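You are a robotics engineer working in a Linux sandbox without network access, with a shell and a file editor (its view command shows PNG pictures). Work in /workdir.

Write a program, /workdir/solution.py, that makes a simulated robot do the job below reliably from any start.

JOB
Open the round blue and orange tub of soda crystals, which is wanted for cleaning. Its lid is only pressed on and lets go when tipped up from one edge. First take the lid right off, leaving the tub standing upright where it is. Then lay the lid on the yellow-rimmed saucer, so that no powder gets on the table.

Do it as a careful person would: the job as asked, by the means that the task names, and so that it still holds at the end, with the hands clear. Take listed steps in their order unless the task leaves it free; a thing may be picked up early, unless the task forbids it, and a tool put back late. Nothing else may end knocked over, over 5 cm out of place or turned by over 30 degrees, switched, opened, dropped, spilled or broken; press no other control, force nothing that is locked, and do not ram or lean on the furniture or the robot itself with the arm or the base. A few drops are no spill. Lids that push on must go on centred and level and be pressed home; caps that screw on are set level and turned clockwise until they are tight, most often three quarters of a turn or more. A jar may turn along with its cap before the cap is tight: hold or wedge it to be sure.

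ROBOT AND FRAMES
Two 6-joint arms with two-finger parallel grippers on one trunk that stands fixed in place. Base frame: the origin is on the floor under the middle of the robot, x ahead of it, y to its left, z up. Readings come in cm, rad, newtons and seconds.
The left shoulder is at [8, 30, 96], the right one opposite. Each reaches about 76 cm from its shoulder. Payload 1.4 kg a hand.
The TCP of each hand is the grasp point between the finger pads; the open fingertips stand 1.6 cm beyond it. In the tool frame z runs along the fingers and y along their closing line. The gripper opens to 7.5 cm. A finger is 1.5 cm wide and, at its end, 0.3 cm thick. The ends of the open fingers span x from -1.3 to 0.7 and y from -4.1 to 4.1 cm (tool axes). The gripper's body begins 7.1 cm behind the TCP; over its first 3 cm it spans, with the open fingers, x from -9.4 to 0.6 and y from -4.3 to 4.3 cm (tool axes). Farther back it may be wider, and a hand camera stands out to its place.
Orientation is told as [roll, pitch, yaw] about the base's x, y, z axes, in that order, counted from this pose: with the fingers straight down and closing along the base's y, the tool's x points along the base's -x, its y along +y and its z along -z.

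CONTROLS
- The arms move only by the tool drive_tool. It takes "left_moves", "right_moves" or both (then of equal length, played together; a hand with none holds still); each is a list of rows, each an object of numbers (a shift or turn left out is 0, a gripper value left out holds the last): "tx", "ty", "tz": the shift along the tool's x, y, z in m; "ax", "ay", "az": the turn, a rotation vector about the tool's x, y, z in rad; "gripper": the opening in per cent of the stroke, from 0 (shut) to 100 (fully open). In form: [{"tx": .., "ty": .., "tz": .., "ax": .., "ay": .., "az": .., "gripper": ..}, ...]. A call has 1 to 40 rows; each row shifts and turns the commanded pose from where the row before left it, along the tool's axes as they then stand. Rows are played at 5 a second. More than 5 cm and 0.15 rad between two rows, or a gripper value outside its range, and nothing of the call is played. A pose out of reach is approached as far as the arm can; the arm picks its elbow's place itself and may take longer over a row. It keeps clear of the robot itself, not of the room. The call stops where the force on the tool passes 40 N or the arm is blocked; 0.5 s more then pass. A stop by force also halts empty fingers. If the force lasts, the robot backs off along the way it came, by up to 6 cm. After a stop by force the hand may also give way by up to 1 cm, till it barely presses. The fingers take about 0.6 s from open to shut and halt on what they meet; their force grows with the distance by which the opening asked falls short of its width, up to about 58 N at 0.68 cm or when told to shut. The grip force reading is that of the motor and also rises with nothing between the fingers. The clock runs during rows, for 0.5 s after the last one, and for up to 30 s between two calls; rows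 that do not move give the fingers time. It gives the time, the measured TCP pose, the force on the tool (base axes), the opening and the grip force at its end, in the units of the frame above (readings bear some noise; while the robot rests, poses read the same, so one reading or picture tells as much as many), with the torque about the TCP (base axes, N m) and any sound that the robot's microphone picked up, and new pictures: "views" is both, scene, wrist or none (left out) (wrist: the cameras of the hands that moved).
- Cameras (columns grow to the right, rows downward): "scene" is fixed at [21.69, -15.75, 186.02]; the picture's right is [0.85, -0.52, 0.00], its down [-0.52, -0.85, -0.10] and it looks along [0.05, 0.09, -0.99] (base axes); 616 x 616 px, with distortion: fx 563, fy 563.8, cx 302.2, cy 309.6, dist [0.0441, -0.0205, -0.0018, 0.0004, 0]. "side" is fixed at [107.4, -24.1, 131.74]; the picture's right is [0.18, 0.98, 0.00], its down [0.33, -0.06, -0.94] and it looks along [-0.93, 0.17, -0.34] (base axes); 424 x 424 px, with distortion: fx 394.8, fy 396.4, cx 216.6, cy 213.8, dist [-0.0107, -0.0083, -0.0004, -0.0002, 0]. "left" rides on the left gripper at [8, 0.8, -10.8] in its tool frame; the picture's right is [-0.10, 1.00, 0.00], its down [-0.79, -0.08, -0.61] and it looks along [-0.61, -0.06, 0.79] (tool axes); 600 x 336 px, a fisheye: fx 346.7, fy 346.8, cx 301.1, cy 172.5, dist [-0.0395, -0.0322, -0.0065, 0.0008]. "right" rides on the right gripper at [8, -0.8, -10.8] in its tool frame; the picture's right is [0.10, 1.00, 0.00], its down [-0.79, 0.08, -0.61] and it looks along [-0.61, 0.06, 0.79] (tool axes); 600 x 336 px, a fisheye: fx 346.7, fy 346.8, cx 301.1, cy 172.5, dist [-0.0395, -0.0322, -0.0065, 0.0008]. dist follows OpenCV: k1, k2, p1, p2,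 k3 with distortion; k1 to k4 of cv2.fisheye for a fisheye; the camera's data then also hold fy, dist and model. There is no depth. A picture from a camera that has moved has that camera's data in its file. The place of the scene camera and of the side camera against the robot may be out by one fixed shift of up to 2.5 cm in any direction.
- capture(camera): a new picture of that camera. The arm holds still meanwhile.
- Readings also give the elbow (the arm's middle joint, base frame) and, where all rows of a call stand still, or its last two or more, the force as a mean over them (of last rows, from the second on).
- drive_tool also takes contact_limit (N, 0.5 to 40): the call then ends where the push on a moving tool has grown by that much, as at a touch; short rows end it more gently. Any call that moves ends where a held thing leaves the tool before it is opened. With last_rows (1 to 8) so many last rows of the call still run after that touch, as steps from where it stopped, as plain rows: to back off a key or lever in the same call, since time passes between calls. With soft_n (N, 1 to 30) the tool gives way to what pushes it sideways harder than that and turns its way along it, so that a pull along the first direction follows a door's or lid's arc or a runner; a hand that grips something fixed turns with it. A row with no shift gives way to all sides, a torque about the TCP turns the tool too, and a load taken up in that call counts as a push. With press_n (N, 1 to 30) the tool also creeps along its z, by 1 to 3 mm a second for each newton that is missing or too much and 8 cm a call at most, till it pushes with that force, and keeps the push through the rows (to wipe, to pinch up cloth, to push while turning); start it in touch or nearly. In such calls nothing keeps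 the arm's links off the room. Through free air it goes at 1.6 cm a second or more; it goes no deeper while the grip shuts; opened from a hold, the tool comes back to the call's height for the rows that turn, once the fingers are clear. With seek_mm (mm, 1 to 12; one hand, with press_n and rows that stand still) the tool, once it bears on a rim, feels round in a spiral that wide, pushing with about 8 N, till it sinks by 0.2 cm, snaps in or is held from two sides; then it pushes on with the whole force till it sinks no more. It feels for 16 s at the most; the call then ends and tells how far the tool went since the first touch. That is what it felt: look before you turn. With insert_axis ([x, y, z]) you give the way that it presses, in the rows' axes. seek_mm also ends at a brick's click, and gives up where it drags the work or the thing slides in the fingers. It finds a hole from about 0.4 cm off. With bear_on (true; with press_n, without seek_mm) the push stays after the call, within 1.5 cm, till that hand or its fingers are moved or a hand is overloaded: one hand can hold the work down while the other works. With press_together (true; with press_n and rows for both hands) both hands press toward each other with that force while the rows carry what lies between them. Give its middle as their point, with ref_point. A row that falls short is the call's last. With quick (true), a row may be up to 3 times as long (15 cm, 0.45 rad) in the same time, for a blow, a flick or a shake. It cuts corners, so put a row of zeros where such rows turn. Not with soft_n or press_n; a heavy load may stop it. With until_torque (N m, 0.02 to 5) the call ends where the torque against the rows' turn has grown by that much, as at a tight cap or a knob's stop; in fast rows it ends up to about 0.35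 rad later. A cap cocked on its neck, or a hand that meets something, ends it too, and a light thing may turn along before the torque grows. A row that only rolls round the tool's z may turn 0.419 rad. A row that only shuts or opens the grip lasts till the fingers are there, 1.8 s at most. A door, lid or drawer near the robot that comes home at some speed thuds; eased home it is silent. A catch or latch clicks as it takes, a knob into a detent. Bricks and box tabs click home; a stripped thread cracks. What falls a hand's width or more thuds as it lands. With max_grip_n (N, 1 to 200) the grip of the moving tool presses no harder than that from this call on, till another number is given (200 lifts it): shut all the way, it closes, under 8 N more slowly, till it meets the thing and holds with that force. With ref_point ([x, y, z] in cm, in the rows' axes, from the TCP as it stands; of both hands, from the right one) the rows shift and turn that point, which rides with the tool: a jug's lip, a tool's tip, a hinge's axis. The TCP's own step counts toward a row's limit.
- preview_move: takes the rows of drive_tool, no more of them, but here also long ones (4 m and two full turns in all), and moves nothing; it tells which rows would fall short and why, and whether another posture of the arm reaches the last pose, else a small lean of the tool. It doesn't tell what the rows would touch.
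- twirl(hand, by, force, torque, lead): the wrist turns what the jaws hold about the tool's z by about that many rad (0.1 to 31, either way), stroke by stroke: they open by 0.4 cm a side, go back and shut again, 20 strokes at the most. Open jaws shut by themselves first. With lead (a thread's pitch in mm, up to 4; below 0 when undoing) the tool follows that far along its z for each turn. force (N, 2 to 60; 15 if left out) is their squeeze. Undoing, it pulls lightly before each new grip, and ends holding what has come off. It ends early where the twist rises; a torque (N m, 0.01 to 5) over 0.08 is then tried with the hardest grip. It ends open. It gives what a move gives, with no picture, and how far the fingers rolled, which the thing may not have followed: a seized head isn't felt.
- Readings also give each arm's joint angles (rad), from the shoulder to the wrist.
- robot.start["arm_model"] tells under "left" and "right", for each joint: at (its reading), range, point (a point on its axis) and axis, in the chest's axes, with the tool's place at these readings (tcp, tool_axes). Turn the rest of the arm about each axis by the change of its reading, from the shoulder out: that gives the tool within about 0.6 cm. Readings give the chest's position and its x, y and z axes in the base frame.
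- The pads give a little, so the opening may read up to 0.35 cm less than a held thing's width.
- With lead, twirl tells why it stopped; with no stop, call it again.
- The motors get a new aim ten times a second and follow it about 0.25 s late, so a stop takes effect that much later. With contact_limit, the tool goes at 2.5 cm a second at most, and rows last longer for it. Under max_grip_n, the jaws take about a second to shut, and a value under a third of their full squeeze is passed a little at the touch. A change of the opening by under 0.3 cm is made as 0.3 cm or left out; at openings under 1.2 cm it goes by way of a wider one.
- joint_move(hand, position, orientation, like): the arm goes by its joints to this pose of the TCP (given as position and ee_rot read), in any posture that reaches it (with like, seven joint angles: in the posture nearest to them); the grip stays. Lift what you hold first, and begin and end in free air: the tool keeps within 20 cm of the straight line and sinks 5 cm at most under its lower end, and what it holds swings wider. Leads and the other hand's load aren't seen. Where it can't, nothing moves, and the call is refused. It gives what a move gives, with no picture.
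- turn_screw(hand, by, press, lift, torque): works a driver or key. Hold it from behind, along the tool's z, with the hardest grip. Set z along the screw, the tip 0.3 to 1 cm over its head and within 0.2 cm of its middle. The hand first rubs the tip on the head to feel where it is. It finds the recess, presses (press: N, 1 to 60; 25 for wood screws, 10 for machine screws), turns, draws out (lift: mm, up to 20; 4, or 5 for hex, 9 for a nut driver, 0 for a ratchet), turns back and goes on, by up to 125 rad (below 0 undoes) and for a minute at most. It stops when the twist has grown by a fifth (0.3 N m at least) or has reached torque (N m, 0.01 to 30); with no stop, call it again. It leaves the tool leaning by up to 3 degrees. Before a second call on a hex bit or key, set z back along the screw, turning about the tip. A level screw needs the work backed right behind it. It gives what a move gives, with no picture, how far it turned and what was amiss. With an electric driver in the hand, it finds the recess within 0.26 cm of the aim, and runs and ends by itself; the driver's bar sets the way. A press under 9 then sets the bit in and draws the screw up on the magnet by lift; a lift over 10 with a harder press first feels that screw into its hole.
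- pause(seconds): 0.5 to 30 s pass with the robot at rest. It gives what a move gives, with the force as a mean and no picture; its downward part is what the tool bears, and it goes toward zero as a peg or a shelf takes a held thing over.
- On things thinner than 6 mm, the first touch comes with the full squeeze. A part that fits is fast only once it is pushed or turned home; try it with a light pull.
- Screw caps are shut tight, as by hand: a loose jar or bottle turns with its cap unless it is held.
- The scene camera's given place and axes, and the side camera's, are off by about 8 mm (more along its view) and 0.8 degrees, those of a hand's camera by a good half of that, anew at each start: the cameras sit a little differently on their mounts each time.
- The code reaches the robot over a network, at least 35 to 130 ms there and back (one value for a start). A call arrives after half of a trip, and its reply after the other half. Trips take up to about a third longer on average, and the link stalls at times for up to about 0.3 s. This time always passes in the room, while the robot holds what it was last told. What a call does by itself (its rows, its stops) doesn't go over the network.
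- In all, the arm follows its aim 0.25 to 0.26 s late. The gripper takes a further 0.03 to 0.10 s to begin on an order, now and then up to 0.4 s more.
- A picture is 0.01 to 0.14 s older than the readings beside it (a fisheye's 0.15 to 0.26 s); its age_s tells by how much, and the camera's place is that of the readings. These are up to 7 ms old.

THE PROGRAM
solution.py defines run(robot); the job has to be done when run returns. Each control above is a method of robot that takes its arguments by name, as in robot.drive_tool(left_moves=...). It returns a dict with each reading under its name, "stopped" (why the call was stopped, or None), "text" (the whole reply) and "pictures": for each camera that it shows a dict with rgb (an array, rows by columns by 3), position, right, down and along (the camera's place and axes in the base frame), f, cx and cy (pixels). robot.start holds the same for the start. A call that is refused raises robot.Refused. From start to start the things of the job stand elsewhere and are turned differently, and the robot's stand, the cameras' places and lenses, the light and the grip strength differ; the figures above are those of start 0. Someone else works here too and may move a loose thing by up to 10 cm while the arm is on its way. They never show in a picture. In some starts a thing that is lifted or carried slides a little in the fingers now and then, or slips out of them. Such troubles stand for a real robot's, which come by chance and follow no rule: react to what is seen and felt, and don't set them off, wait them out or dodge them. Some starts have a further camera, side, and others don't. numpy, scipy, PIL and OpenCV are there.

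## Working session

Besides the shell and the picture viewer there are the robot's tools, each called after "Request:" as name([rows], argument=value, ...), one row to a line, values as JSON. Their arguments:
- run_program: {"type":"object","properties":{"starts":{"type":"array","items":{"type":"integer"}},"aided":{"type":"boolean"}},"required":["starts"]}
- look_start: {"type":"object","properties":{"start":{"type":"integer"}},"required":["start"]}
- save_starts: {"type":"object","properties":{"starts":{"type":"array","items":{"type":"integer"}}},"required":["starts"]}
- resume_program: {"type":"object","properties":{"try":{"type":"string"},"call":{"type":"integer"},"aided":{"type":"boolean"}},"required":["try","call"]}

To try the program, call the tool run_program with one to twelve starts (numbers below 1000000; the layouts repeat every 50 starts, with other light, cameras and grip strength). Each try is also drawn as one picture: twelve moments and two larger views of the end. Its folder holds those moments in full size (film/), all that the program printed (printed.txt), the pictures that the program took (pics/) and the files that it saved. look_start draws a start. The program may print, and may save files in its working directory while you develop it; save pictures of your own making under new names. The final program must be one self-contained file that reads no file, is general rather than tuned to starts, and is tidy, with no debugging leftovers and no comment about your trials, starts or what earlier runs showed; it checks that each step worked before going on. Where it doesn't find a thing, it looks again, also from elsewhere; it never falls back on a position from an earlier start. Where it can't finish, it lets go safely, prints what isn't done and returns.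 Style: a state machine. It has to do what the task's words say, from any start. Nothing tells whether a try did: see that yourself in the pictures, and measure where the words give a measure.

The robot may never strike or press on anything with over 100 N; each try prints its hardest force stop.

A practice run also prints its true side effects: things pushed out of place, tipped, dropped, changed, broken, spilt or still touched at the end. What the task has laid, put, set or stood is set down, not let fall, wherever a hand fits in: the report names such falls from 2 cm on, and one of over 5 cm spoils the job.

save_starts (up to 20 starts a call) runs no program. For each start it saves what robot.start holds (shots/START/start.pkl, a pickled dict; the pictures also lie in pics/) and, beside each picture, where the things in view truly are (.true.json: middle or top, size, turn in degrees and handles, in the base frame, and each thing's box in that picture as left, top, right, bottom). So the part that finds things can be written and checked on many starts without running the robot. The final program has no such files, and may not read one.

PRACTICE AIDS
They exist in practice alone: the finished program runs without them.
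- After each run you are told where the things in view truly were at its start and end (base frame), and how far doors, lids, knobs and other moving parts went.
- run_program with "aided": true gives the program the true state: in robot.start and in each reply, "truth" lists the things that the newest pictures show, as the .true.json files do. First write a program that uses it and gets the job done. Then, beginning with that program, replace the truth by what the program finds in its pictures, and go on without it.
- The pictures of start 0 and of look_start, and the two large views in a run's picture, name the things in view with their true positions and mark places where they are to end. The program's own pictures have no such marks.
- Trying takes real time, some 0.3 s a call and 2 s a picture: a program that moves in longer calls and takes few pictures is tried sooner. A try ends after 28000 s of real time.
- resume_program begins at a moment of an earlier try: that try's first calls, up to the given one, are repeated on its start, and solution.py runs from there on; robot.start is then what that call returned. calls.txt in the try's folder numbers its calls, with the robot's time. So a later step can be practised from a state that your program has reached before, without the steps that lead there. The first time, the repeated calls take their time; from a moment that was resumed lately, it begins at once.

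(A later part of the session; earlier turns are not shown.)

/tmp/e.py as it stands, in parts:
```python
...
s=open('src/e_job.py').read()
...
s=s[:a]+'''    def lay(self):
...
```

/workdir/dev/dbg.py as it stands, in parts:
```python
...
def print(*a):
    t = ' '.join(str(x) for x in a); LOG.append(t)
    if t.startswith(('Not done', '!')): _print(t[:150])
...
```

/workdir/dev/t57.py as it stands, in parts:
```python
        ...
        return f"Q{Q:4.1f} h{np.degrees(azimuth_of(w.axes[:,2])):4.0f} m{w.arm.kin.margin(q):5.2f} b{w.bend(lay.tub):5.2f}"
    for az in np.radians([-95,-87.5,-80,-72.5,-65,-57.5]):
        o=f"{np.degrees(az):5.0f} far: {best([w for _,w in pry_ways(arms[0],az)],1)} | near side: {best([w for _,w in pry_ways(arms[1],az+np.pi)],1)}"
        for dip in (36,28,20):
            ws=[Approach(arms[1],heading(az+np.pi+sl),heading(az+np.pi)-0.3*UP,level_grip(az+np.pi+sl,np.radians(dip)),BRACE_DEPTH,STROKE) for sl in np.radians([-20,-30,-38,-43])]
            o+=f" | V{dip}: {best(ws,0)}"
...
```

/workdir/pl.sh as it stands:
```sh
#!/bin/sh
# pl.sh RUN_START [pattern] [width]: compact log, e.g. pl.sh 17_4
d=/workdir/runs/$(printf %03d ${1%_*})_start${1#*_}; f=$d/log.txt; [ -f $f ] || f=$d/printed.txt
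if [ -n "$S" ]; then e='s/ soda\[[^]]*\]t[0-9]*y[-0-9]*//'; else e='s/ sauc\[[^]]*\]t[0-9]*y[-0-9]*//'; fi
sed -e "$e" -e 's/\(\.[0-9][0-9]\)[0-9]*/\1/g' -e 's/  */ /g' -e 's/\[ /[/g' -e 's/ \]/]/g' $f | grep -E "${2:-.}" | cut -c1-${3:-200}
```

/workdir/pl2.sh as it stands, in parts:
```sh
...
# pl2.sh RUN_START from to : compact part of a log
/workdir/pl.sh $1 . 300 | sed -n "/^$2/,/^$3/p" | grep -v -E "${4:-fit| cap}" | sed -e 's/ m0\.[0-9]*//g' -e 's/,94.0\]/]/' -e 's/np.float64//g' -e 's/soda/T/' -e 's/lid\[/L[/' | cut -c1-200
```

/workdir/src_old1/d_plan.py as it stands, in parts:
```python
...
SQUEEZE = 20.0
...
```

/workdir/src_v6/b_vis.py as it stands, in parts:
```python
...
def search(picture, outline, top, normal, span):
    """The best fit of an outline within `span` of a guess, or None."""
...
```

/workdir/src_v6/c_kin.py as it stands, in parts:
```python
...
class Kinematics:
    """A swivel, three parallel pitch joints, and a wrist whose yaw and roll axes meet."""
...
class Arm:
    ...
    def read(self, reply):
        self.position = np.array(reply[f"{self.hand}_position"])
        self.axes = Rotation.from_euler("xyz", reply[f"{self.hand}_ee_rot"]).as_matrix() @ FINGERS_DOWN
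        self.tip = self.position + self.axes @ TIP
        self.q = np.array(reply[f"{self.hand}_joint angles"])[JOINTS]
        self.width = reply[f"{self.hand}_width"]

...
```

Request:
run_program(starts=[2,3,52,53,21,121,6,0,4,8,24,30], aided=true)

```text
start 2: the program ran to its end; ended at 484 s after 360 calls; force stops 0; side effects: none; picture: runs/043_start2/film.png
truly, at the start (base frame, cm): soda crystals tub middle [67.5, -23.2, 94.0], turned -27.0 degrees; lid middle [67.5, -23.2, 99.2], turned -27.0 degrees; saucer middle [58.6, -0.1, 89.5], turned 140.0 degrees; round stool seat middle [14.0, -61.0, 64.3], turned to -0.0 degrees (shut -1350.0, open 4050.0)
truly, at the end (base frame, cm): soda crystals tub middle [71.7, -23.4, 94.0], turned -47.0 degrees; lid middle [71.7, -23.4, 99.2], turned -47.0 degrees; saucer middle [58.6, -0.2, 89.5], turned 139.0 degrees
truly, parts that move: round stool seat turns from -1350 (shut) to 4050 (open) degrees: -0 at the start, -0 to -0 on the way, -0 at the end
! clamp: the tub slides between the hands
! clamp: the tub slides between the hands
! pry: stopped in row 1 (left hand): the arm was blocked (hand on s
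! free: the lid does not come off
! pry: stopped in row 1 (left hand): the arm was blocked (hand on s
! free: the lid does not come off
! clamp: the tub and its lid are not where they were
! clamp: the tub and its lid are not where they were
Not done: take the lid off the tub and lay it on the saucer (the tub and its lid are not where they were).
! Q4- Q5- Q4- Q2- Q0- Q0- lid off 26.6 z99.2 t0 n360

start 3: the program ran to its end; ended at 131 s after 84 calls; force stops 0; side effects: none; picture: runs/043_start3/film.png
truly, at the start (base frame, cm): soda crystals tub middle [68.9, -20.8, 94.0], turned -126.0 degrees; lid middle [68.9, -20.8, 99.2], turned -126.0 degrees; saucer middle [64.4, -1.7, 89.5], turned -156.0 degrees; round stool seat middle [14.0, -61.0, 64.3], turned to -0.0 degrees (shut -1350.0, open 4050.0)
truly, at the end (base frame, cm): soda crystals tub middle [69.6, -21.6, 94.0], turned -131.0 degrees; lid middle [63.4, -0.8, 90.7], turned -117.0 degrees; saucer middle [64.4, -1.6, 89.5], turned -156.0 degrees
truly, parts that move: round stool seat turns from -1350 (shut) to 4050 (open) degrees: -0 at the start, -0 to -0 on the way, -0 at the end
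! Q12+ lid off 1.3 z90.7 t5 n84

start 52: the program ran to its end; ended at 453 s after 300 calls; force stops 2, the hardest at 40 N; side effects: tub with lid was pushed out of place; picture: runs/043_start52/film.png
truly, at the start (base frame, cm): soda crystals tub middle [67.5, -23.2, 94.0], turned -27.0 degrees; lid middle [67.5, -23.2, 99.2], turned -27.0 degrees; saucer middle [58.6, -0.1, 89.5], turned 140.0 degrees; round stool seat middle [14.0, -61.0, 64.3], turned to -0.0 degrees (shut -1350.0, open 4050.0)
truly, at the end (base frame, cm): soda crystals tub middle [72.4, -21.7, 94.0], turned -26.0 degrees; lid middle [72.4, -21.7, 99.2], turned -26.0 degrees; saucer middle [58.6, -0.1, 89.5], turned 140.0 degrees
truly, parts that move: round stool seat turns from -1350 (shut) to 4050 (open) degrees: -0 at the start, -0 to -0 on the way, -0 at the end
! clamp: the tub slides between the hands
! pry: stopped in row 1 (left hand): the arm was blocked (hand on s
! free: the lid does not come off
! unclamp: stopped in row 3 (left hand): the force on the tool passed i
! unclamp: the lid does not let go
! clamp: the tub and its lid are not where they were
! clamp: the tub and its lid are not where they were
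! clamp: stopped in row 2 (left hand): the force on the tool passed i
Not done: take the lid off the tub and lay it on the saucer (stopped in row 2 (left hand): the force on the tool passed its limit at 40 N (the reading
! Q10- Q3- Q3- Q5- lid off 25.6 z99.2 t0 n300

start 53: the program ran to its end; ended at 192 s after 160 calls; force stops 0; side effects: none; picture: runs/043_start53/film.png
truly, at the start (base frame, cm): soda crystals tub middle [68.9, -20.8, 94.0], turned -126.0 degrees; lid middle [68.9, -20.8, 99.2], turned -126.0 degrees; saucer middle [64.4, -1.7, 89.5], turned -156.0 degrees; round stool seat middle [14.0, -61.0, 64.3], turned to -0.0 degrees (shut -1350.0, open 4050.0)
truly, at the end (base frame, cm): soda crystals tub middle [72.0, -20.0, 94.0], turned -131.0 degrees; lid middle [72.0, -20.0, 99.2], turned -131.0 degrees; saucer middle [64.5, -1.6, 89.5], turned -158.0 degrees
truly, parts that move: round stool seat turns from -1350 (shut) to 4050 (open) degrees: -0 at the start, -0 to -0 on the way, -0 at the end
! clamp: the tub slides between the hands
! unclamp: the lid does not let go
! sight_tub: the hands cannot get at the tub from two sides
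! sight_tub: the hands cannot get at the tub from two sides
! sight_tub: the hands cannot get at the tub from two sides
! sight_tub: the hands cannot get at the tub from two sides
! sight_tub: the hands cannot get at the tub from two sides
! sight_tub: the hands cannot get at the tub from two sides
Not done: take the lid off the tub and lay it on the saucer (the hands cannot get at the tub from two sides).
! Q14- Q2- Q8- lid off 19.9 z99.2 t0 n160

start 21: the program ran to its end; ended at 131 s after 81 calls; force stops 0; side effects: none; picture: runs/043_start21/film.png
truly, at the start (base frame, cm): soda crystals tub middle [72.1, -10.9, 94.0], turned -17.0 degrees; lid middle [72.1, -10.9, 99.2], turned -17.0 degrees; saucer middle [54.4, -0.5, 89.5], turned -26.0 degrees; ramekin middle [80.0, -40.4, 90.9], turned -90.0 degrees; round stool seat middle [24.0, -61.0, 64.3], turned to -0.0 degrees (shut -1350.0, open 4050.0)
truly, at the end (base frame, cm): soda crystals tub middle [72.7, -11.3, 94.0], turned -21.0 degrees; lid middle [54.1, 0.8, 90.7], turned -47.0 degrees; saucer middle [54.3, -0.4, 89.5], turned -26.0 degrees
truly, parts that move: round stool seat turns from -1350 (shut) to 4050 (open) degrees: -0 at the start, -0 to -0 on the way, -0 at the end
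! Q12+ lid off 1.2 z90.7 t7 n81

start 121: the program ran to its end; ended at 403 s after 279 calls; force stops 0; side effects: none; picture: runs/043_start121/film.png
truly, at the start (base frame, cm): soda crystals tub middle [72.1, -10.9, 94.0], turned -17.0 degrees; lid middle [72.1, -10.9, 99.2], turned -17.0 degrees; saucer middle [54.4, -0.5, 89.5], turned -26.0 degrees; ramekin middle [80.0, -40.4, 90.9], turned -90.0 degrees; round stool seat middle [24.0, -61.0, 64.3], turned to -0.0 degrees (shut -1350.0, open 4050.0)
truly, at the end (base frame, cm): soda crystals tub middle [74.4, -12.6, 94.0], turned -34.0 degrees; lid middle [74.4, -12.6, 99.2], turned -34.0 degrees; saucer middle [54.4, -0.5, 89.5], turned -26.0 degrees
truly, parts that move: round stool seat turns from -1350 (shut) to 4050 (open) degrees: -0 at the start, -0 to -0 on the way, -0 at the end
! clamp: the tub slides between the hands
! clamp: the tub slides between the hands
! clamp: the tub slides between the hands
! clamp: the tub slides between the hands
! clamp: the tub slides between the hands
! unclamp: the lid does not let go
! clamp: the tub slides between the hands
! clamp: the tub slides between the hands
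Not done: take the lid off the tub and lay it on the saucer (the tub slides between the hands).
! Q10- Q12- Q8- lid off 23.4 z99.2 t0 n279

start 6: the program ran to its end; ended at 128 s after 84 calls; force stops 0; side effects: none; picture: runs/043_start6/film.png
truly, at the start (base frame, cm): soda crystals tub middle [67.5, 12.7, 94.0], turned 80.0 degrees; lid middle [67.5, 12.7, 99.2], turned 80.0 degrees; saucer middle [67.7, -16.4, 89.5], turned 178.0 degrees; patterned cushion middle [45.0, 51.8, 81.5]; backed stool seat middle [51.6, 45.3, 68.7], turned to -0.0 degrees (shut -1350.0, open 4050.0)
truly, at the end (base frame, cm): soda crystals tub middle [68.0, 13.2, 94.0], turned 79.0 degrees; lid middle [69.9, -15.9, 90.8], turned 84.0 degrees; saucer middle [68.4, -16.2, 89.5], turned 180.0 degrees; patterned cushion middle [45.0, 51.8, 81.5]
truly, parts that move: backed stool seat turns from -1350 (shut) to 4050 (open) degrees: -0 at the start, -0 to -0 on the way, -0 at the end
! Q13+ lid off 1.5 z90.8 t8 n84

start 0: the program ran to its end; ended at 125 s after 79 calls; force stops 0; side effects: none; picture: runs/043_start0/film.png
truly, at the start (base frame, cm): soda crystals tub middle [42.8, -0.7, 94.0], turned -33.0 degrees; lid middle [42.8, -0.7, 99.2], turned -33.0 degrees; saucer middle [39.6, 17.7, 89.5], turned 117.0 degrees; monitor power button middle [40.8, -76.6, 103.6], slid to -0.0 (shut 0.0, open 0.2); round stool seat middle [9.0, -51.0, 64.3], turned to -0.0 degrees (shut -1350.0, open 4050.0); ramekin middle [65.0, -31.8, 90.9], turned -90.0 degrees
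truly, at the end (base frame, cm): soda crystals tub middle [43.2, -0.6, 94.0], turned -35.0 degrees; lid middle [38.9, 17.0, 90.7], turned -67.0 degrees; saucer middle [39.9, 17.9, 89.5], turned 114.0 degrees; ramekin middle [65.0, -31.8, 90.9], turned -90.0 degrees
truly, parts that move: monitor power button slides from 0 (shut) to 2 (open) mm: -0 at the start, -0 to -0 on the way, -0 at the end; round stool seat turns from -1350 (shut) to 4050 (open) degrees: -0 at the start, -0 to -0 on the way, -0 at the end
! Q15+ lid off 1.3 z90.7 t7 n79

start 4: the program ran to its end; ended at 165 s after 131 calls; force stops 0; side effects: none; picture: runs/043_start4/film.png
truly, at the start (base frame, cm): soda crystals tub middle [36.4, -20.1, 94.0], turned 156.0 degrees; lid middle [36.4, -20.1, 99.2], turned 156.0 degrees; saucer middle [44.0, -3.9, 89.5], turned -93.0 degrees; ramekin middle [53.8, -42.0, 90.9], turned -90.0 degrees; monitor power button middle [40.8, -81.6, 103.6], slid to -0.0 (shut 0.0, open 0.2); round stool seat middle [9.0, -56.0, 64.3], turned to -0.0 degrees (shut -1350.0, open 4050.0)
truly, at the end (base frame, cm): soda crystals tub middle [37.0, -21.5, 94.0], turned 149.0 degrees; lid middle [43.5, -2.6, 90.7], turned 156.0 degrees; saucer middle [43.8, -4.0, 89.5], turned -98.0 degrees; ramekin middle [53.8, -42.0, 90.9], turned -90.0 degrees
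truly, parts that move: monitor power button slides from 0 (shut) to 2 (open) mm: -0 at the start, -0 to -0 on the way, -0 at the end; round stool seat turns from -1350 (shut) to 4050 (open) degrees: -0 at the start, -0 to -0 on the way, -0 at the end
! Q15- Q21- Q25+ lid off 1.4 z90.7 t5 n131

start 8: the program ran to its end; ended at 123 s after 80 calls; force stops 0; side effects: none; picture: runs/043_start8/film.png
truly, at the start (base frame, cm): soda crystals tub middle [52.5, -17.9, 94.0], turned -50.0 degrees; lid middle [52.5, -17.9, 99.2], turned -50.0 degrees; saucer middle [38.8, 21.9, 89.5], turned -80.0 degrees; monitor power button middle [40.8, -76.6, 103.6], slid to -0.0 (shut 0.0, open 0.2); round stool seat middle [9.0, -51.0, 64.3], turned to -0.0 degrees (shut -1350.0, open 4050.0)
truly, at the end (base frame, cm): soda crystals tub middle [53.4, -18.1, 94.0], turned -51.0 degrees; lid middle [38.9, 21.2, 90.7], turned 24.0 degrees; saucer middle [39.1, 22.4, 89.5], turned -79.0 degrees; monitor power button middle [40.8, -76.6, 103.6], slid to -0.0 (shut 0.0, open 0.2); ramekin middle [65.0, -32.8, 90.9], turned -90.0 degrees
truly, parts that move: monitor power button slides from 0 (shut) to 2 (open) mm: -0 at the start, -0 to -0 on the way, -0 at the end; round stool seat turns from -1350 (shut) to 4050 (open) degrees: -0 at the start, -0 to -0 on the way, -0 at the end
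! Q15+ lid off 1.2 z90.7 t5 n80

start 24: the program ran to its end; ended at 216 s after 161 calls; force stops 0; side effects: none; picture: runs/043_start24/film.png
truly, at the start (base frame, cm): soda crystals tub middle [38.2, -17.1, 94.0], turned 178.0 degrees; lid middle [38.2, -17.1, 99.2], turned 178.0 degrees; saucer middle [52.4, 11.8, 89.5], turned -11.0 degrees; ramekin middle [58.2, -42.0, 90.9], turned -90.0 degrees; monitor power button middle [40.8, -81.6, 103.6], slid to -0.0 (shut 0.0, open 0.2); round stool seat middle [9.0, -56.0, 64.3], turned to -0.0 degrees (shut -1350.0, open 4050.0)
truly, at the end (base frame, cm): soda crystals tub middle [38.8, -17.9, 94.0], turned 175.0 degrees; lid middle [51.5, 11.9, 90.8], turned -92.0 degrees; saucer middle [52.8, 11.8, 89.5], turned -10.0 degrees; ramekin middle [58.2, -42.0, 90.9], turned -90.0 degrees
truly, parts that move: monitor power button slides from 0 (shut) to 2 (open) mm: -0 at the start, -0 to -0 on the way, -0 at the end; round stool seat turns from -1350 (shut) to 4050 (open) degrees: -0 at the start, -0 to -0 on the way, -0 at the end
! unclamp: the lid does not let go
! Q15- Q21- Q27- Q15+ lid off 1.3 z90.8 t7 n161

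start 30: the program ran to its end; ended at 118 s after 78 calls; force stops 0; side effects: none; picture: runs/043_start30/film.png
truly, at the start (base frame, cm): soda crystals tub middle [38.3, -19.8, 94.0], turned -169.0 degrees; lid middle [38.3, -19.8, 99.2], turned -169.0 degrees; saucer middle [46.1, 6.4, 89.5], turned 75.0 degrees; ramekin middle [53.7, -42.0, 90.9], turned -90.0 degrees; monitor power button middle [40.8, -81.6, 103.6], slid to -0.0 (shut 0.0, open 0.2); round stool seat middle [9.0, -56.0, 64.3], turned to -0.0 degrees (shut -1350.0, open 4050.0)
truly, at the end (base frame, cm): soda crystals tub middle [38.7, -20.5, 94.0], turned -171.0 degrees; lid middle [45.2, 7.1, 90.8], turned -141.0 degrees; saucer middle [46.1, 6.0, 89.5], turned 73.0 degrees; ramekin middle [53.7, -42.0, 90.9], turned -90.0 degrees; monitor power button middle [40.8, -81.6, 103.6], slid to -0.0 (shut 0.0, open 0.2)
truly, parts that move: monitor power button slides from 0 (shut) to 2 (open) mm: -0 at the start, -0 to -0 on the way, -0 at the end; round stool seat turns from -1350 (shut) to 4050 (open) degrees: -0 at the start, -0 to -0 on the way, -0 at the end
! Q15+ lid off 1.4 z90.8 t6 n78
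```

```bash
cd /workdir && for r in 43_2 43_121; do echo == $r; ./pl.sh $r . 330 | grep -v -E "fit| cap|discs" | sed -e 's/ lid\[[^]]*\]t[0-9]*y[-0-9]*//' -e 's/,94.0\]/]/' -e 's/soda/T/' -e 's/np.float64//g' | awk '/^recover/{n++} n<1' | cut -c1-190; done
```

```text
== 43_2
T[67.5,-23.2]t0y-27
survey
 #1 t4 | l [33.82 29.95 106.93] e[0.03 0.09 -0.09] w7.51 F[2 0 3] m0.18 | r [33.3 -29.89 106.95] e[-0.48 -0.01 -0.07] w7.51 F[-1 0 -2] m0.17 T[67.5,-23.2]t0y-27
sight_tub
 PLAN [68.51 -23.52 100.11] [59.94 0.27 90.91] left in -80 hd -44 dip 4 s0.96 off[0. 0. 0.] | right in 57 hd 57 dip 28 s0.00 off[0. 0. 0.] [(5.7), (2.6)]
 #5 t13 | l [62.16 -14.51 109.98] e[-0.16 0.24 0.37] w7.51 F[-12 9 -2] m0.66 | r [57.51 -28.36 107.74] e[-0.39 0.09 0.14] w7.51 F[-7 2 -4] m0.20 T[67.5,-23.2]t0y-27
 locate [66.43 -24.12 102.38]
 locate [68.21 -22.95 99.45]
 PLAN [68.51 -23.52 100.11] [59.94 0.27 90.91] left in -80 hd -70 dip -5 s0.98 off[-2.08 -0.6 2.27] | right in 57 hd 57 dip 28 s0.00 off[-0.31 0.57 -0.65] [(2.7), (2.2)]
 #8 t21 | l [64.46 -13.57 112.18] e[-0.27 0.03 0.31] w1.26 F[-7 3 0] m0.48 | r [57.86 -28.58 107.11] e[-0.17 0.14 0.16] w7.51 F[-5 1 -3] m0.19 T[67.5,-23.2]t0y-27
 locate [66.44 -23.82 102.11]
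 locate [68.19 -22.94 99.5]
 #11 t25 | l [65.55 -15.85 99.21] e[-0.02 0.16 0.33] w1.26 F[-6 5 2] m0.41 | r [64.56 -28.74 96.1] e[-0. 0.08 0.44] w7.51 F[-8 3 -2] m0.34 T[67.5,-23.2]t0y-27
clamp
 locate [66.05 -24.34 102.47]
 #13 t27 | l [65.25 -17.15 99.98] e[-0.1 0.15 0.97] w1.26 F[-5 2 2] m0.33 T[67.5,-23.2]t0y-27
 locate [66.04 -24.29 102.45]
 locate [67.99 -22.8 99.82]
 #16 t28 | r [64.72 -27.81 95.83] e[-0.02 -0.2 -0.78] w7.51 F[2 0 0] m0.36 T[67.5,-23.2]t0y-27
 #17 t29 | r [64.68 -27.9 96.3] e[-0.03 -0.06 -1.02] w7.51 F[-1 0 -2] m0.34 T[67.5,-23.2]t0y-27
 #18 t31 | l [65.59 -17.82 99.53] e[0.05 0.31 0.76] w1.26 F[-14 8 3] m0.25 | r [65.39 -26.97 96.64] e[-0.1 -0.08 0.7] w7.51 F[-5 1 0] m0.32 T[67.5,-23.2]t0y-27
 #19 t32 | r [65.13 -27.13 96.14] e[-0.07 0.1 -0.44] w7.51 F[-8 2 -3] m0.33 T[67.5,-23.2]t0y-27
 #20 t33 | l [65.79 -18.58 99.73] e[0.14 0.41 0.84] w1.26 F[-6 6 3] m0.16 | r [65.57 -26.35 96.49] e[-0.16 -0.2 0.67] w7.51 F[-7 1 0] m0.27 T[67.6,-23.3]t0y-28
 #21 t34 | l [65.72 -18.73 99.77] e[1.19 1.53 1.09] w1.26 F[-6 6 2] m0.15 | r [65.45 -26.12 95.96] e[0.37 -1.77 0.61] w7.51 F[-3 -1 1] m0.27 T[67.6,-23.3]t0y-28
 #22 t35 | l [65.6 -18.87 99.78] e[2.2 2.62 1.31] w1.26 F[2 4 1] m0.15 | r [65.32 -25.94 95.3] e[0.94 -3.34 0.4] w7.51 F[-11 -3 -2] m0.27 T[67.6,-23.3]t0y-28
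 #23 t36 | l [65.42 -19.01 99.8] e[3.16 3.67 1.57] w1.26 F[-5 12 2] m0.15 | r [65.48 -25.81 94.76] e[1.83 -4.9 0.28] w7.51 F[-2 -6 -2] m0.28 T[67.7,-23.3]t0y-28
 #24 t37 | l [65.35 -19.16 99.87] e[4.26 4.69 1.91] w1.26 F[4 7 0] m0.15 | r [65.49 -25.64 94.33] e[2.64 -6.43 0.23] w7.51 F[6 -12 2] m0.30 T[67.7,-23.3]t0y-27
 #25 t38 | l [65.8 -18.63 99.73] e[0.14 0.36 0.83] w1.26 F[-5 3 0] m0.16 | r [65.71 -26.49 94.8] e[-0.02 -0.32 -0.98] w7.51 F[-7 3 -3] m0.27 T[67.7,-23.3]t0y-27
! clamp: the tub slides between the hands
== 43_121
T[72.1,-10.9]t0y-17
survey
 #1 t4 | l [33.88 29.8 107.05] e[0.08 -0.05 0.04] w7.52 F[2 0 4] m0.18 | r [33.77 -29.97 107.07] e[-0.05 -0.09 0.06] w7.52 F[3 0 3] m0.18 T[72.1,-10.9]t0y-17
sight_tub
 PLAN [73.94 -11.38 98.17] [56. -0.84 88.97] left in -80 hd -60 dip -1 s0.96 off[0. 0. 0.] | right in 57 hd 57 dip 20 s0.00 off[0. 0. 0.] [(1.8), (3.0)]
 #5 t13 | l [70.37 -1.01 107.9] e[-0.06 0.28 0.23] w7.52 F[0 0 0] m0.55 | r [63.71 -18.46 105.29] e[-0.06 -0.18 0.61] w7.52 F[7 1 5] m0.15 T[72.1,-10.9]t0y-17
 locate [72.13 -11.43 99.34]
 locate [72.43 -10.38 100.83]
 PLAN [73.94 -11.38 98.17] [56. -0.84 88.97] left in -95 hd -65 dip -2 s0.98 off[-1.81 -0.06 1.17] | right in 55 hd 55 dip 28 s0.00 off[-1.5 1. 2.66] [(2.4), (1.7)]
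 #8 t22 | l [69.44 -1.21 109.38] e[-0.07 -0.13 0.53] w1.32 F[2 -1 2] m0.48 | r [62.65 -17.79 106.76] e[0.09 -0.06 -0.56] w7.52 F[10 1 4] m0.22 T[72.1,-10.9]t0y-17
 locate [72.31 -11.07 99.17]
 locate [72.4 -10.56 100.91]
 #11 t27 | l [73.5 -2.82 96.36] e[-0.09 0.08 0.58] w1.32 F[-9 2 1] m0.30 | r [68.66 -16.29 97.74] e[-0.14 0.09 0.56] w7.52 F[-7 1 -1] m0.34 T[72.1,-10.9]t0y-17
clamp
 locate [72.11 -11.28 99.52]
 #13 t29 | l [73.3 -3.76 96.53] e[-0.02 0.3 -0.79] w1.32 F[9 -2 -3] m0.29 T[72.1,-10.9]t0y-17
 locate [72.04 -10.8 101.1]
 #15 t30 | l [73.22 -4.9 97.59] e[-0.02 0.13 1.31] w1.32 F[-9 4 1] m0.24 | r [69.04 -14.87 97.69] e[-0.08 -0.14 0.66] w7.52 F[-7 0 -1] m0.22 T[72.1,-10.9]t0y-17
 #16 t32 | l [73.28 -4.52 96.14] e[0.04 -0.04 1.03] w1.32 F[-8 3 3] m0.26 T[72.1,-10.9]t0y-17
 #17 t33 | l [73.06 -4.95 96.08] e[0.03 0.14 -1.63] w1.32 F[-1 0 -3] m0.25 T[72.1,-10.9]t0y-17
 #18 t34 | l [73.24 -4.63 96.4] e[-0.09 -0.18 -1.49] w1.32 F[0 -1 -1] m0.25 T[72.1,-10.9]t0y-17
 #19 t36 | l [73.3 -5.29 97.04] e[0.11 0.5 0.94] w1.32 F[-5 3 0] m0.22 | r [69.65 -14.22 97.35] e[0.01 -0.12 0.69] w7.52 F[1 -1 0] m0.15 T[72.1,-10.9]t0y-18
 #20 t37 | l [73.23 -5.56 97.05] e[1.32 2.25 0.94] w1.32 F[0 4 1] m0.20 | r [69.63 -13.94 97.23] e[0.71 -1.64 1.07] w7.52 F[-7 -4 2] m0.13 T[72.1,-11.0]t0y-18
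 #21 t38 | l [73.19 -5.7 97.05] e[2.61 4.05 0.94] w1.28 F[2 5 1] m0.21 | r [69.63 -13.8 97.21] e[1.48 -3.28 1.53] w7.52 F[0 -4 1] m0.12 T[72.2,-11.0]t0y-18
 #22 t38 | l [73.11 -5.88 96.99] e[3.94 5.78 0.87] w1.28 F[-8 12 2] m0.21 | r [69.68 -13.59 97.12] e[2.35 -4.81 1.88] w7.52 F[8 -8 6] m0.12 T[72.2,-11.0]t0y-18
 #23 t39 | l [73.14 -5.99 97.02] e[4.67 6.59 0.89] w1.28 F[-11 13 3] m0.20 | r [69.73 -13.52 96.95] e[2.82 -5.59 1.94] w7.52 F[5 -9 5] m0.11 T[72.3,-11.0]t0y-18
 SQUEEZE 10.5 [(array([-3., -9., -0.]), 0.86), (array([-0., 10., -2.]), 0.62)]
pry
 #24 t40 | l [73.2 -5.95 97.42] e[4.73 6.61 -2.83] w1.80 F[-1 11 -2] m0.20 T[72.3,-11.0]t0y-19
 #26 t41 | l [73.26 -6. 97.06] e[4.79 6.56 -3.17] w3.28 F[-4 12 -1] m0.19 T[72.3,-11.0,94.1]t2y-19
 lid_gap 0.03
 #28 t42 | l [73.28 -5.98 97.1] e[4.8 6.58 -3.14] w3.88 F[6 8 -3] m0.20 T[72.3,-11.1,94.1]t2y-19
 lid_gap 0.03
 #30 t44 | l [73.39 -5.88 97.94] e[4.9 6.7 1.78] w1.32 F[3 10 2] m0.19 T[72.3,-11.1,94.1]t1y-19
 POPPED False 10.5
unclamp
 #31 t46 | l [73.47 -5.44 97.04] e[0.27 0.35 0.94] w1.28 F[-1 0 0] m0.20 | r [69.91 -14.45 96.47] e[0.26 -0.33 -0.16] w7.52 F[-14 0 -3] m0.12 T[72.3,-11.1]t0y-20
 #32 t48 | r [69.78 -14.59 96.88] e[-0.06 0.02 -1.05] w7.52 F[-4 0 -2] m0.11 T[72.3,-11.1]t0y-20
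 #33 t49 | r [69.7 -14.44 97.46] e[-0.04 -0.31 -0.09] w7.52 F[-10 -1 -2] m0.10 T[72.3,-11.1]t0y-20
 #34 t50 | l [73.38 -2.53 96.28] e[0.05 -0.08 -1.02] w1.28 F[9 -4 -1] m0.33 | r [67.84 -16.72 97.43] e[-0.01 0.14 -0.74] w7.52 F[7 0 1] m0.38 T[72.3,-11.1]t0y-20
clamp
 locate [72.35 -11.25 99.65]
 #36 t52 | l [73.56 -3.75 96.92] e[0. 0.26 0.72] w1.28 F[-11 4 2] m0.25 T[72.3,-11.1]t0y-20
 locate [72.26 -10.93 101.23]
 #38 t53 | r [68.79 -16. 98.] e[-0.08 -0.32 0.81] w7.52 F[-9 0 -3] m0.29 T[72.3,-11.1]t0y-20
 #39 t54 | l [73.41 -4.77 96.82] e[-0.03 0.2 0.67] w1.28 F[-14 6 2] m0.23 | r [69.18 -14.88 97.27] e[-0.11 -0.14 0.65] w7.52 F[-8 0 -1] m0.19 T[72.3,-11.1]t0y-20
 #40 t55 | r [69.27 -15.22 97.26] e[-0.19 0.22 0.48] w7.52 F[-10 0 -2] m0.18 T[72.3,-11.1]t0y-20
 #41 t56 | r [69.59 -14.91 98.21] e[0. -0.05 -0.82] w7.52 F[2 0 0] m0.17 T[72.3,-11.1]t0y-20
 #42 t58 | r [69.16 -15.14 97.23] e[-0.07 0.23 -0.43] w7.52 F[-4 0 -2] m0.18 T[72.3,-11.1]t0y-20
 #43 t59 | l [73.48 -5.46 96.97] e[0.1 0.42 0.83] w1.28 F[-8 4 2] m0.18 | r [69.86 -14.28 97.83] e[-0. -0.12 0.67] w7.52 F[-9 -1 -3] m0.11 T[72.3,-11.1]t0y-20
 #44 t60 | l [73.38 -5.67 96.98] e[1.29 2.23 0.83] w1.28 F[-10 8 2] m0.18 | r [69.89 -14.13 97.74] e[0.73 -1.77 1.09] w7.52 F[-6 -2 -1] m0.09 T[72.3,-11.1]t0y-21
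 #45 t61 | l [73.36 -5.84 96.99] e[2.61 4.03 0.83] w1.28 F[-5 9 1] m0.17 | r [69.9 -13.91 97.63] e[1.51 -3.34 1.46] w7.52 F[0 -6 2] m0.10 T[72.4,-11.1]t0y-21
 #46 t62 | l [73.27 -6.04 96.97] e[3.92 5.74 0.81] w1.28 F[-1 10 0] m0.17 | r [69.9 -13.75 97.54] e[2.33 -4.93 1.83] w7.52 F[-14 -9 -1] m0.09 T[72.4,-11.1]t0y-21
 #47 t63 | l [73.24 -6.16 97.05] e[5.34 7.45 0.89] w1.28 F[5 11 1] m0.18 | r [69.9 -13.57 97.51] e[3.2 -6.46 2.25] w7.52 F[-12 -10 0] m0.11 T[72.5,-11.2]t0y-21
 SQUEEZE 12.0 [(array([-4., -10., -0.]), 0.95), (array([-2., 11., -3.]), 0.73)]
pry
 #48 t64 | l [73.3 -6.15 97.5] e[5.46 7.4 -4.07] w1.76 F[-1 12 -4] m0.17 T[72.5,-11.2]t0y-21
 #50 t65 | l [73.36 -6.14 97.19] e[5.52 7.41 -4.37] w3.68 F[-4 13 -3] m0.17 T[72.5,-11.2,94.1]t2y-21
 lid_gap 0.03
 #52 t66 | l [73.42 -6.14 97.31] e[5.57 7.41 -4.25] w4.20 F[10 8 -4] m0.16 T[72.5,-11.2]t1y-21
 lid_gap 0.03
 #54 t67 | l [73.58 -5.98 98.08] e[5.65 7.62 1.89] w1.32 F[-4 14 1] m0.17 T[72.5,-11.2]t0y-21
 POPPED False 12.0
unclamp
 #55 t70 | l [73.87 -5.32 97.77] e[0.46 0.55 1.6] w1.28 F[8 -3 0] m0.17 | r [70.08 -14.43 96.78] e[0.21 -0.24 -0.34] w7.52 F[10 1 1] m0.09 T[72.5,-11.2]t0y-21
 #56 t71 | l [73.81 -5.23 97.15] e[-0.08 -0.05 1.05] w1.28 F[-6 1 1] m0.13 | r [70.08 -14.68 97.4] e[0.05 -0.11 0.12] w7.52 F[-9 0 -2] m0.07 T[72.5,-11.2]t0y-22
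 #57 t72 | l [73.72 -2.38 96.56] e[0.05 -0.11 -0.88] w1.28 F[13 -5 -3] m0.29 | r [68.12 -16.67 97.52] e[0.05 0.24 -0.74] w7.52 F[14 0 2] m0.34 T[72.5,-11.2]t0y-22
clamp
 locate [72.61 -11.34 99.66]
 #59 t74 | l [73.76 -3.83 97.53] e[-0.05 0.3 1.22] w1.28 F[-8 4 0] m0.21 T[72.5,-11.2]t0y-22
 #60 t74 | l [73.76 -3.93 96.62] e[-0.03 0.2 1.] w1.28 F[-6 3 2] m0.21 T[72.5,-11.2]t0y-22
 locate [72.51 -11.05 101.21]
 #62 t76 | r [69.15 -16.04 98.03] e[0.05 -0.28 0.83] w7.52 F[-9 -1 -3] m0.22 T[72.5,-11.2]t0y-22
 #63 t77 | l [73.72 -4.73 96.36] e[-0.04 0.28 0.63] w1.28 F[-6 3 1] m0.17 | r [69.55 -15.12 97.44] e[0.02 -0.2 0.6] w7.52 F[-10 -1 -1] m0.16 T[72.5,-11.2]t0y-22
 #64 t78 | l [73.76 -4.83 96.69] e[0.06 0.2 -1.04] w1.28 F[4 0 -1] m0.17 T[72.5,-11.2]t0y-22
 #65 t80 | l [73.68 -5.57 97.23] e[0.04 0.36 0.98] w1.28 F[-6 3 2] m0.14 | r [70.12 -14.44 97.65] e[0.05 -0.18 0.66] w7.52 F[-16 -1 -3] m0.05 T[72.5,-11.2]t0y-22
 #66 t81 | l [73.61 -5.76 97.21] e[1.25 2.2 0.96] w1.28 F[0 3 1] m0.14 | r [70.24 -14.15 96.81] e[0.88 -1.72 0.32] w7.52 F[13 -3 3] m0.07 T[72.5,-11.3]t0y-22
 #67 t82 | l [73.59 -6. 97.21] e[2.57 3.93 0.95] w1.28 F[-2 6 0] m0.13 | r [70.13 -14.02 96.72] e[1.54 -3.39 0.71] w7.52 F[-14 -6 -3] m0.06 T[72.5,-11.3]t0y-23
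 #68 t82 | l [73.51 -6.19 97.19] e[3.9 5.65 0.93] w1.28 F[-7 11 2] m0.13 | r [70.11 -13.83 95.55] e[2.32 -4.94 0.02] w7.52 F[-3 -6 0] m0.07 T[72.4,-11.4]t0y-24
 #69 t83 | l [73.37 -6.37 97.17] e[5.23 7.34 0.9] w1.28 F[-13 17 2] m0.14 | r [70.05 -13.66 95.51] e[3.12 -6.51 0.36] w7.52 F[-8 -10 -1] m0.08 T[72.4,-11.4]t0y-24
 #70 t84 | l [73.81 -5.75 97.19] e[0.15 0.17 0.94] w1.28 F[4 -3 0] m0.13 | r [70.06 -14.49 95.85] e[-0.01 -0.21 -1.09] w7.52 F[6 0 0] m0.08 T[72.4,-11.4]t0y-24
! clamp: the tub slides between the hands
```

```bash
cd /workdir && cat > dev/t62.py <<'E'
import re,glob,collections,numpy as np,sys
T=collections.defaultdict(list)
for d in sorted(glob.glob('runs/03[7-9]*')+glob.glob('runs/0[4-9]*')):
    try: L=open(d+'/log.txt').read().split('\n')
    except Exception: continue
    n=int(d.split('start')[1]); plan=None; st=None; zs=[]
    for l in L:
        m=re.search(r'PLAN.* (left|right) in (-?\d+) hd (-?\d+) dip (-?\d+) s(-?[\d.]+) .*\| \w+ in (-?\d+) hd (-?\d+) dip (\d+)',l)
        if m: 
            sl=int(m[3])-int(m[2]); vs=(int(m[6])-int(m[2]))%360-180; plan=f"{m[1][0]}{sl:+d}{'u' if float(m[5])>0 else 'd'}{abs(float(m[5]))*100%10:.0f}/V{vs:+d},{m[8]}"
        if l=='clamp': zs=[]
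        m=re.match(r'  #\d+ t\d+ \| l \[(.*?)\].*\| r \[(.*?)\]',l)
        if m: zs.append([float(m[i].split()[2]) for i in (1,2)])
        m=re.match(r'   SQUEEZE ([\d.]+)',l)
        if m: Q=float(m[1]); k=max(int(np.ceil(Q/3)),1); b=1 if plan[0]=='l' else 0; sink=zs[-min(k+1,len(zs))][b]-zs[-1][b] if zs else 0
        m=re.match(r'   POPPED (\w+)',l)
        if m: T[n%50].append((d[6:8]+'_'+str(n),plan,f"{Q:.0f}{'+' if m[1]=='True' else '-'}"+(f"(v{sink:.1f})" if sink>0.8 else '')))
        if l.startswith('! pry'): T[n%50].append((d[6:8]+'_'+str(n),plan,f"{Q:.0f}S"))
        if l.startswith('! clamp: the tub slides'): T[n%50].append((d[6:8]+'_'+str(n),plan,"slide"))
for k in sorted(T):
    if sys.argv[1:] and str(k) not in sys.argv[1:]: continue
    o=f'{k:2d}:'; last=(None,None)
    for r,p,x in T[k]:
        o+=(f' ‖{r}' if r!=last[0] else '')+(f' {p}' if (r,p)!=last else '')+' '+x; last=(r,p)
    print(o)
E
python3 dev/t62.py; python3 dev/t57.py 2 21
```

```text
 0: ‖37_0 l+30u6/V+0,36 12- 18- 25+ ‖41_0 l+30u6/V+0,36 15+ ‖43_0 l+30u6/V+0,36 15+
 2: ‖37_2 l+20u8/V-38,36 10S ‖40_2 l+20u8/V-38,36 10S 10S l+20u8/V-38,28 12S l+30u9/V-38,28 8S 8S ‖41_2 l+20u8/V-38,36 8+ ‖41_52 l+20u8/V-38,36 10S 8+ ‖42_102 l+20u8/V-38,36 8S ‖42_2 l+20u8/V-38,36 10S l+20u8/V-38,28 11S 13S ‖42_52 l+20u8/V-38,36 10+(v1.3) ‖43_2 l+10u8/V-43,28 slide slide l+36u6/V-43,36 4- 5- 8S l+36u6/V-43,20 4- 2- 9S l+30u6/V-43,20 0- 0- ‖43_52 l+10u8/V-43,28 slide l+10u6/V-43,28 14S l+20u6/V-43,28 10-(v0.9) l+20u8/V-43,20 3- l+36u8/V-43,20 3- l+36u6/V-43,20 5-(v1.2)
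 3: ‖37_3 l+30u6/V-38,28 7+ ‖41_3 l+30u6/V-38,28 8- 5- ‖41_53 l+30u6/V-38,28 5- 5- 9- l+36u6/V-38,28 5- 3-(v0.8) 9-(v1.2) l+36u8/V-30,36 10- 10+ ‖42_103 l+30u6/V-38,28 6- 9+ ‖42_153 l+30u6/V-38,28 8-(v1.1) l+20u8/V-38,28 12+ ‖42_3 l+30u6/V-38,28 6- 7- 9+(v1.0) ‖42_53 l+30u6/V-38,28 8- ‖43_3 l+10u9/V-43,20 12+(v2.0) ‖43_53 l+10u9/V-43,20 14-(v1.7) slide l+30u6/V-43,20 2- 8-
 4: ‖38_4 l+30u6/V+0,36 15- 21- 23+ ‖41_4 l+30u6/V+0,36 15- 21+ ‖43_4 l+30u6/V+0,36 15- 21- 25+
 5: ‖38_5 l+20u8/V+0,36 15- 21+
 6: ‖40_6 r-29d9/V+30,36 12+ ‖42_56 r-29d9/V+30,36 13+ ‖43_6 r-20d8/V+30,36 13+
 7: ‖38_7 l+30u6/V+0,36 15+
 8: ‖37_8 l+20u8/V-10,36 12- 18- 19+ ‖40_8 l+20u8/V-10,36 15- 18+ ‖41_8 l+20u8/V-10,36 15- 18- 20+ ‖43_8 l+10u8/V-10,36 15+
 9: ‖38_9 l+20u8/V+0,36 15+ ‖40_9 l+20u8/V+0,36 15+
11: ‖37_11 l+30d6/V-20,36 12+ ‖40_11 r-30d6/V+30,28 12- 16+ ‖41_11 l+30u8/V-20,36 12+ ‖41_61 l+30u8/V-20,36 12- 13+
12: ‖38_12 l+30u8/V-10,36 15+
13: ‖38_13 l+30u8/V-20,36 15+
15: ‖38_15 l+30u8/V-10,36 15+
16: ‖39_66 l+20u8/V+0,36 15- 21+ ‖40_66 l+20u8/V+0,36 15+ ‖41_16 l+20u8/V+0,36 15- 18+ ‖42_16 l+20u8/V+0,36 15+
17: ‖38_17 l+30d9/V-10,36 15+
18: ‖38_18 l+30u8/V-10,36 15+
19: ‖39_69 l+30u9/V-20,36 15+ ‖40_69 l+30u9/V-20,36 15+
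20: ‖38_20 l+10u8/V-20,36 15+
21: ‖40_21 l+30u8/V-30,28 10+ ‖41_21 l+30u8/V-30,28 10+(v1.0) ‖41_71 l+30u8/V-30,28 10+(v0.9) ‖43_121 l+30u8/V-30,28 10- 12- slide l+10u6/V-43,20 slide l+30u8/V-43,28 slide l+20u8/V-43,20 slide slide l+36u8/V-43,28 8- l+20u8/V-43,20 slide slide ‖43_21 l+20u8/V-43,28 12+
22: ‖39_72 l-20d8/V-30,36 15+
23: ‖39_73 l+30u8/V-10,36 15+
24: ‖39_74 l+30u8/V+0,36 15+ 21+ ‖43_24 l-20d6/V-30,36 15- 21- 27- l+30u8/V+0,36 15+
25: ‖39_75 l+30u9/V-30,36 15+ ‖40_75 l+30u9/V-30,36 15+
26: ‖39_76 l+10u6/V-29,36 15+ ‖42_26 l+10u6/V-29,36 15+
27: ‖39_77 l+30u8/V-20,36 15+ ‖40_27 l+30u8/V-10,36 15+
28: ‖39_78 l+30u6/V+1,36 15+
29: ‖37_29 l+20u9/V-30,36 12+
30: ‖39_80 l+30u8/V+0,36 15+ ‖43_30 l+30u8/V+0,36 15+
31: ‖42_31 l+10u6/V-29,36 14+
33: ‖39_83 l+30u6/V+0,36 15+
35: ‖39_85 l+30u8/V+1,36 15+ ‖40_85 l+30u8/V+1,36 15+
2 [ 68.2 -23.5  99.7]Traceback (most recent call last):
  File "/workdir/dev/t57.py", line 21, in <module>
    o=f"{np.degrees(az):5.0f} far: {best([w for _,w in pry_ways(arms[0],az)],1)} | near side: {best([w for _,w in pry_ways(arms[1],az+np.pi)],1)}"
                                    ~~~~^^^^^^^^^^^^^^^^^^^^^^^^^^^^^^^^^^^^^^^
  File "/workdir/dev/t57.py", line 19, in best
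    return f"Q{Q:4.1f} h{np.degrees(azimuth_of(w.axes[:,2])):4.0f} m{w.arm.kin.margin(q):5.2f} b{w.bend(lay.tub):5.2f}"
                                                                                                 ^^^^^^
AttributeError: 'Approach' object has no attribute 'bend'
```

```bash
cd /workdir && for r in 42_2 43_2 43_52 40_2; do echo == $r; ./pl.sh $r . 330 | grep -v -E "fit| cap|discs" | sed -e 's/ soda\[\([^]]*\),94.[0-9]\]/ T\1 /' -e 's/lid\[[^]]*,\(99.[0-9]\)\]/L\1/' | grep -B2 -A1 "STOP" | grep -v -E "STOP|^--" | cut -c1-150; done; sed -n '26,31p' runs/042_start2/calls.txt | cut -c1-260
```

```text
== 42_2
pry
 #27 t40 | l [66.25 -19.07 100.43] e[4.58 4.57 -2.51] w1.78 F[-11 17 0] m0.11 T67.7,-23.4 t0y-28 L99.2t0y-28
 #29 t41 | l [66.87 -18.49 100.19] e[-0.01 -0.02 0.] w3.37 F[-5 6 0] m0.12 T67.8,-23.5 t0y-27 L99.3t0y-29
 SQUEEZE 11.25 [(array([-0., -10., -0.]), 0.94), (array([0., 11., -2.]), 0.64)]
pry
 #82 t127 | l [67.52 -17.1 99.78] e[-0.06 -0.03 0.02] w1.85 F[-9 7 1] m0.15 T68.6,-21.8 t0y-29 L99.3t0y-30
pry
 #116 t175 | l [67.38 -17.78 100.41] e[5.9 5.87 -3.39] w1.85 F[17 2 -4] m0.07 T68.8,-21.8 t0y-29 L99.3t0y-31
 #118 t177 | l [67.86 -17.11 101.06] e[0.01 0.02 0.04] w4.03 F[-10 7 1] m0.09 T69.0,-21.9 t0y-29 L99.3t0y-31
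== 43_2
pry
 #147 t194 | l [67.63 -19.37 100.06] e[3.26 3.65 -2.47] w1.81 F[6 2 -3] m-0.00 T69.2,-23.3 t0y-36 L99.2t0y-36
 #149 t196 | l [67.78 -19.13 98.45] e[-0.01 -0.01 0.03] w4.81 F[-1 2 0] m0.00 T69.3,-23.3 t0y-37 L99.2t0y-37
 #254 t330 | l [67.44 -19.59 99.32] e[2.81 3.7 -2.1] w4.44 F[-8 13 0] m0.01 T70.8,-23.3 t1y-44 L99.3t1y-44
 lid_gap -2.22e-16
 #256 t332 | l [67.62 -19.21 98.56] e[0.01 0.04 -0.07] w4.92 F[-3 5 0] m0.01 T71.0,-23.2 t0y-45 L99.2t0y-45
 #260 t338 | l [67.85 -14.06 100.02] e[0.02 -0.57 -0.75] w1.33 F[9 -7 -1] m0.52 | r [65.49 -31.01 96.16] e[-0.06 0.33 -0.85] w7.47 F[2 0 -1] m0.25 T71
survey
 #261 t339 | l [67.74 -13.95 109.89] e[33.68 -42.61 1.42] w1.33 F[-4 2 -4] m0.25 | r [65.22 -30.92 103.83] e[31.33 -2.31 -4.18] w7.47 F[-7 2 -1] m-0.0
== 43_52
 #61 t88 | l [65.94 -19.23 100.07] e[5.2 5.06 -2.45] w3.34 F[-2 12 -2] m0.09 T68.3,-23.2 t1y-26 L99.3t1y-26
 lid_gap 0.03
 #63 t90 | l [66.23 -19. 98.96] e[-0.01 -0.01 0.06] w3.94 F[-6 6 1] m0.10 T68.6,-23.2 t0y-25 L99.2t0y-25
 #129 t194 | l [67.36 -19.43 99.22] e[0.1 0.01 -2.25] w1.30 F[9 -6 -3] m0.00 | r [67.39 -26.35 96.12] e[0.16 -0.1 -1.11] w7.50 F[4 0 0] m0.35 T69.8,-2
 #130 t196 | l [67.33 -19.37 100.26] e[-0.08 -0. 0.83] w1.30 F[-6 4 1] m-0.01 T69.9,-23.3 t0y-30 L99.2t0y-30
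 #131 t197 | l [67.3 -19.6 96.84] e[-0.06 -0.06 0.02] w1.30 F[6 -4 -2] m-0.01 T69.9,-23.3 t0y-30 L99.2t0y-30
 #288 t430 | l [70.82 -15.64 99.8] e[-0.07 -0.08 -0.76] w1.34 F[5 -4 -3] m-0.01 T72.4,-21.7 t0y-26 L99.2t0y-26
 #289 t431 | l [70.68 -15.85 96.58] e[0.03 0.19 -2.27] w1.34 F[-21 14 0] m-0.00 T72.4,-21.7 t0y-26 L99.2t0y-26
 #290 t432 | l [70.63 -15.9 95.18] e[-0.02 0. -0.01] w1.34 F[7 -4 0] m-0.01 | r [70.06 -25.08 96.49] e[-0. -0.03 -0.07] w7.50 F[6 -2 1] m0.27 T72.4,-2
== 40_2
pry
 #23 t34 | l [66.3 -18.96 100.16] e[4.66 4.71 -2.49] w1.85 F[-6 14 -1] m0.11 T67.7,-23.2 t0y-28 L99.2t0y-28
 #25 t36 | l [66.77 -18.6 99.16] e[0.05 0.08 0.03] w3.66 F[-8 6 0] m0.13 T67.9,-23.3 t0y-28 L99.2t0y-28
 SQUEEZE 10.5 [(array([0., -10., -0.]), 0.84), (array([1., 11., -4.]), 0.62)]
pry
 #53 t76 | l [67.09 -18.85 99.43] e[0.03 0.03 0.] w1.78 F[-2 3 -1] m0.05 T68.1,-23.3 t0y-27 L99.2t0y-27
 SQUEEZE 11.55 [(array([-1., -9., -1.]), 0.84), (array([1., 12., -2.]), 0.66)]
pry
 #84 t123 | l [67.16 -18.94 99.64] e[0.01 0.01 0.06] w1.78 F[-10 8 1] m0.03 T68.4,-23.3 t0y-27 L99.2t0y-27
pry
 #117 t173 | l [67.04 -18.64 100.19] e[3.52 3.27 -5.14] w1.81 F[16 -6 -8] m0.14 T68.6,-23.3 t0y-28 L99.2t0y-28
 #119 t175 | l [67.36 -18.4 99.27] e[-0.03 -0.03 0.06] w3.70 F[-3 4 0] m0.15 T68.7,-23.3 t0y-28 L99.2t0y-28
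pry
 #151 t222 | l [67.43 -18.77 99.97] e[3.52 3.51 -3.62] w1.81 F[13 -3 -6] m0.08 T68.8,-23.3 t0y-29 L99.2t0y-29
 #153 t224 | l [67.85 -18.3 99.66] e[0.04 0.05 0.06] w4.22 F[-6 4 1] m0.09 T69.0,-23.4 t0y-29 L99.3t0y-28
26 38.5 s drive_tool
27 39.6 s drive_tool
28 39.6 s capture
29 41.4 s drive_tool
30 41.5 s capture
31 42.8 s drive_tool
```

```bash
cd /workdir && sed -i 's/b{w.bend(lay.tub):5.2f}/b{q[2]-w.arm.kin.stretched:5.2f}/; s/for dip in (36,28,20)/for dip in (40,36,32,28)/; s/\[-20,-30,-38,-43\]/[-20,-30,-34,-38]/; s/\[-95,-87.5,-80,-72.5,-65,-57.5\]/[-110,-100,-95,-90,-85,-80]/' dev/t57.py && python3 dev/t57.py 2 3 21; python3 - <<'E'
exec(open('/workdir/dev/dv.py').read())
s=pickle.load(open('/workdir/shots/2/start.pkl','rb')); k=Kinematics(s,'right'); print(k.low,k.high,k.point[0],k.links,k.wrist)
E
```

```text
2 [ 68.2 -23.5  99.7]
[-2.58 -1.54  0.03 -1.54  0.03 -2.06] [3.02 2.06 3.05 1.54 3.11 2.06] [  6.   -30.01  91.91] [ 4.09 +2.j  26.4  -0.j   6.  +24.5j  0.   +7.4j] [ -4.41   0.   -16.63]Traceback (most recent call last):
  File "/workdir/dev/t57.py", line 23, in <module>
    ws=[Approach(arms[1],heading(az+np.pi+sl),heading(az+np.pi)-0.3*UP,level_grip(az+np.pi+sl,np.radians(dip)),BRACE_DEPTH,STROKE) for sl in np.radians([-20,-30,-34,-38])]
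                                                                                                               ^^^^^^^^^^^
NameError: name 'BRACE_DEPTH' is not defined. Did you mean: 'RING_DEPTH'?
```

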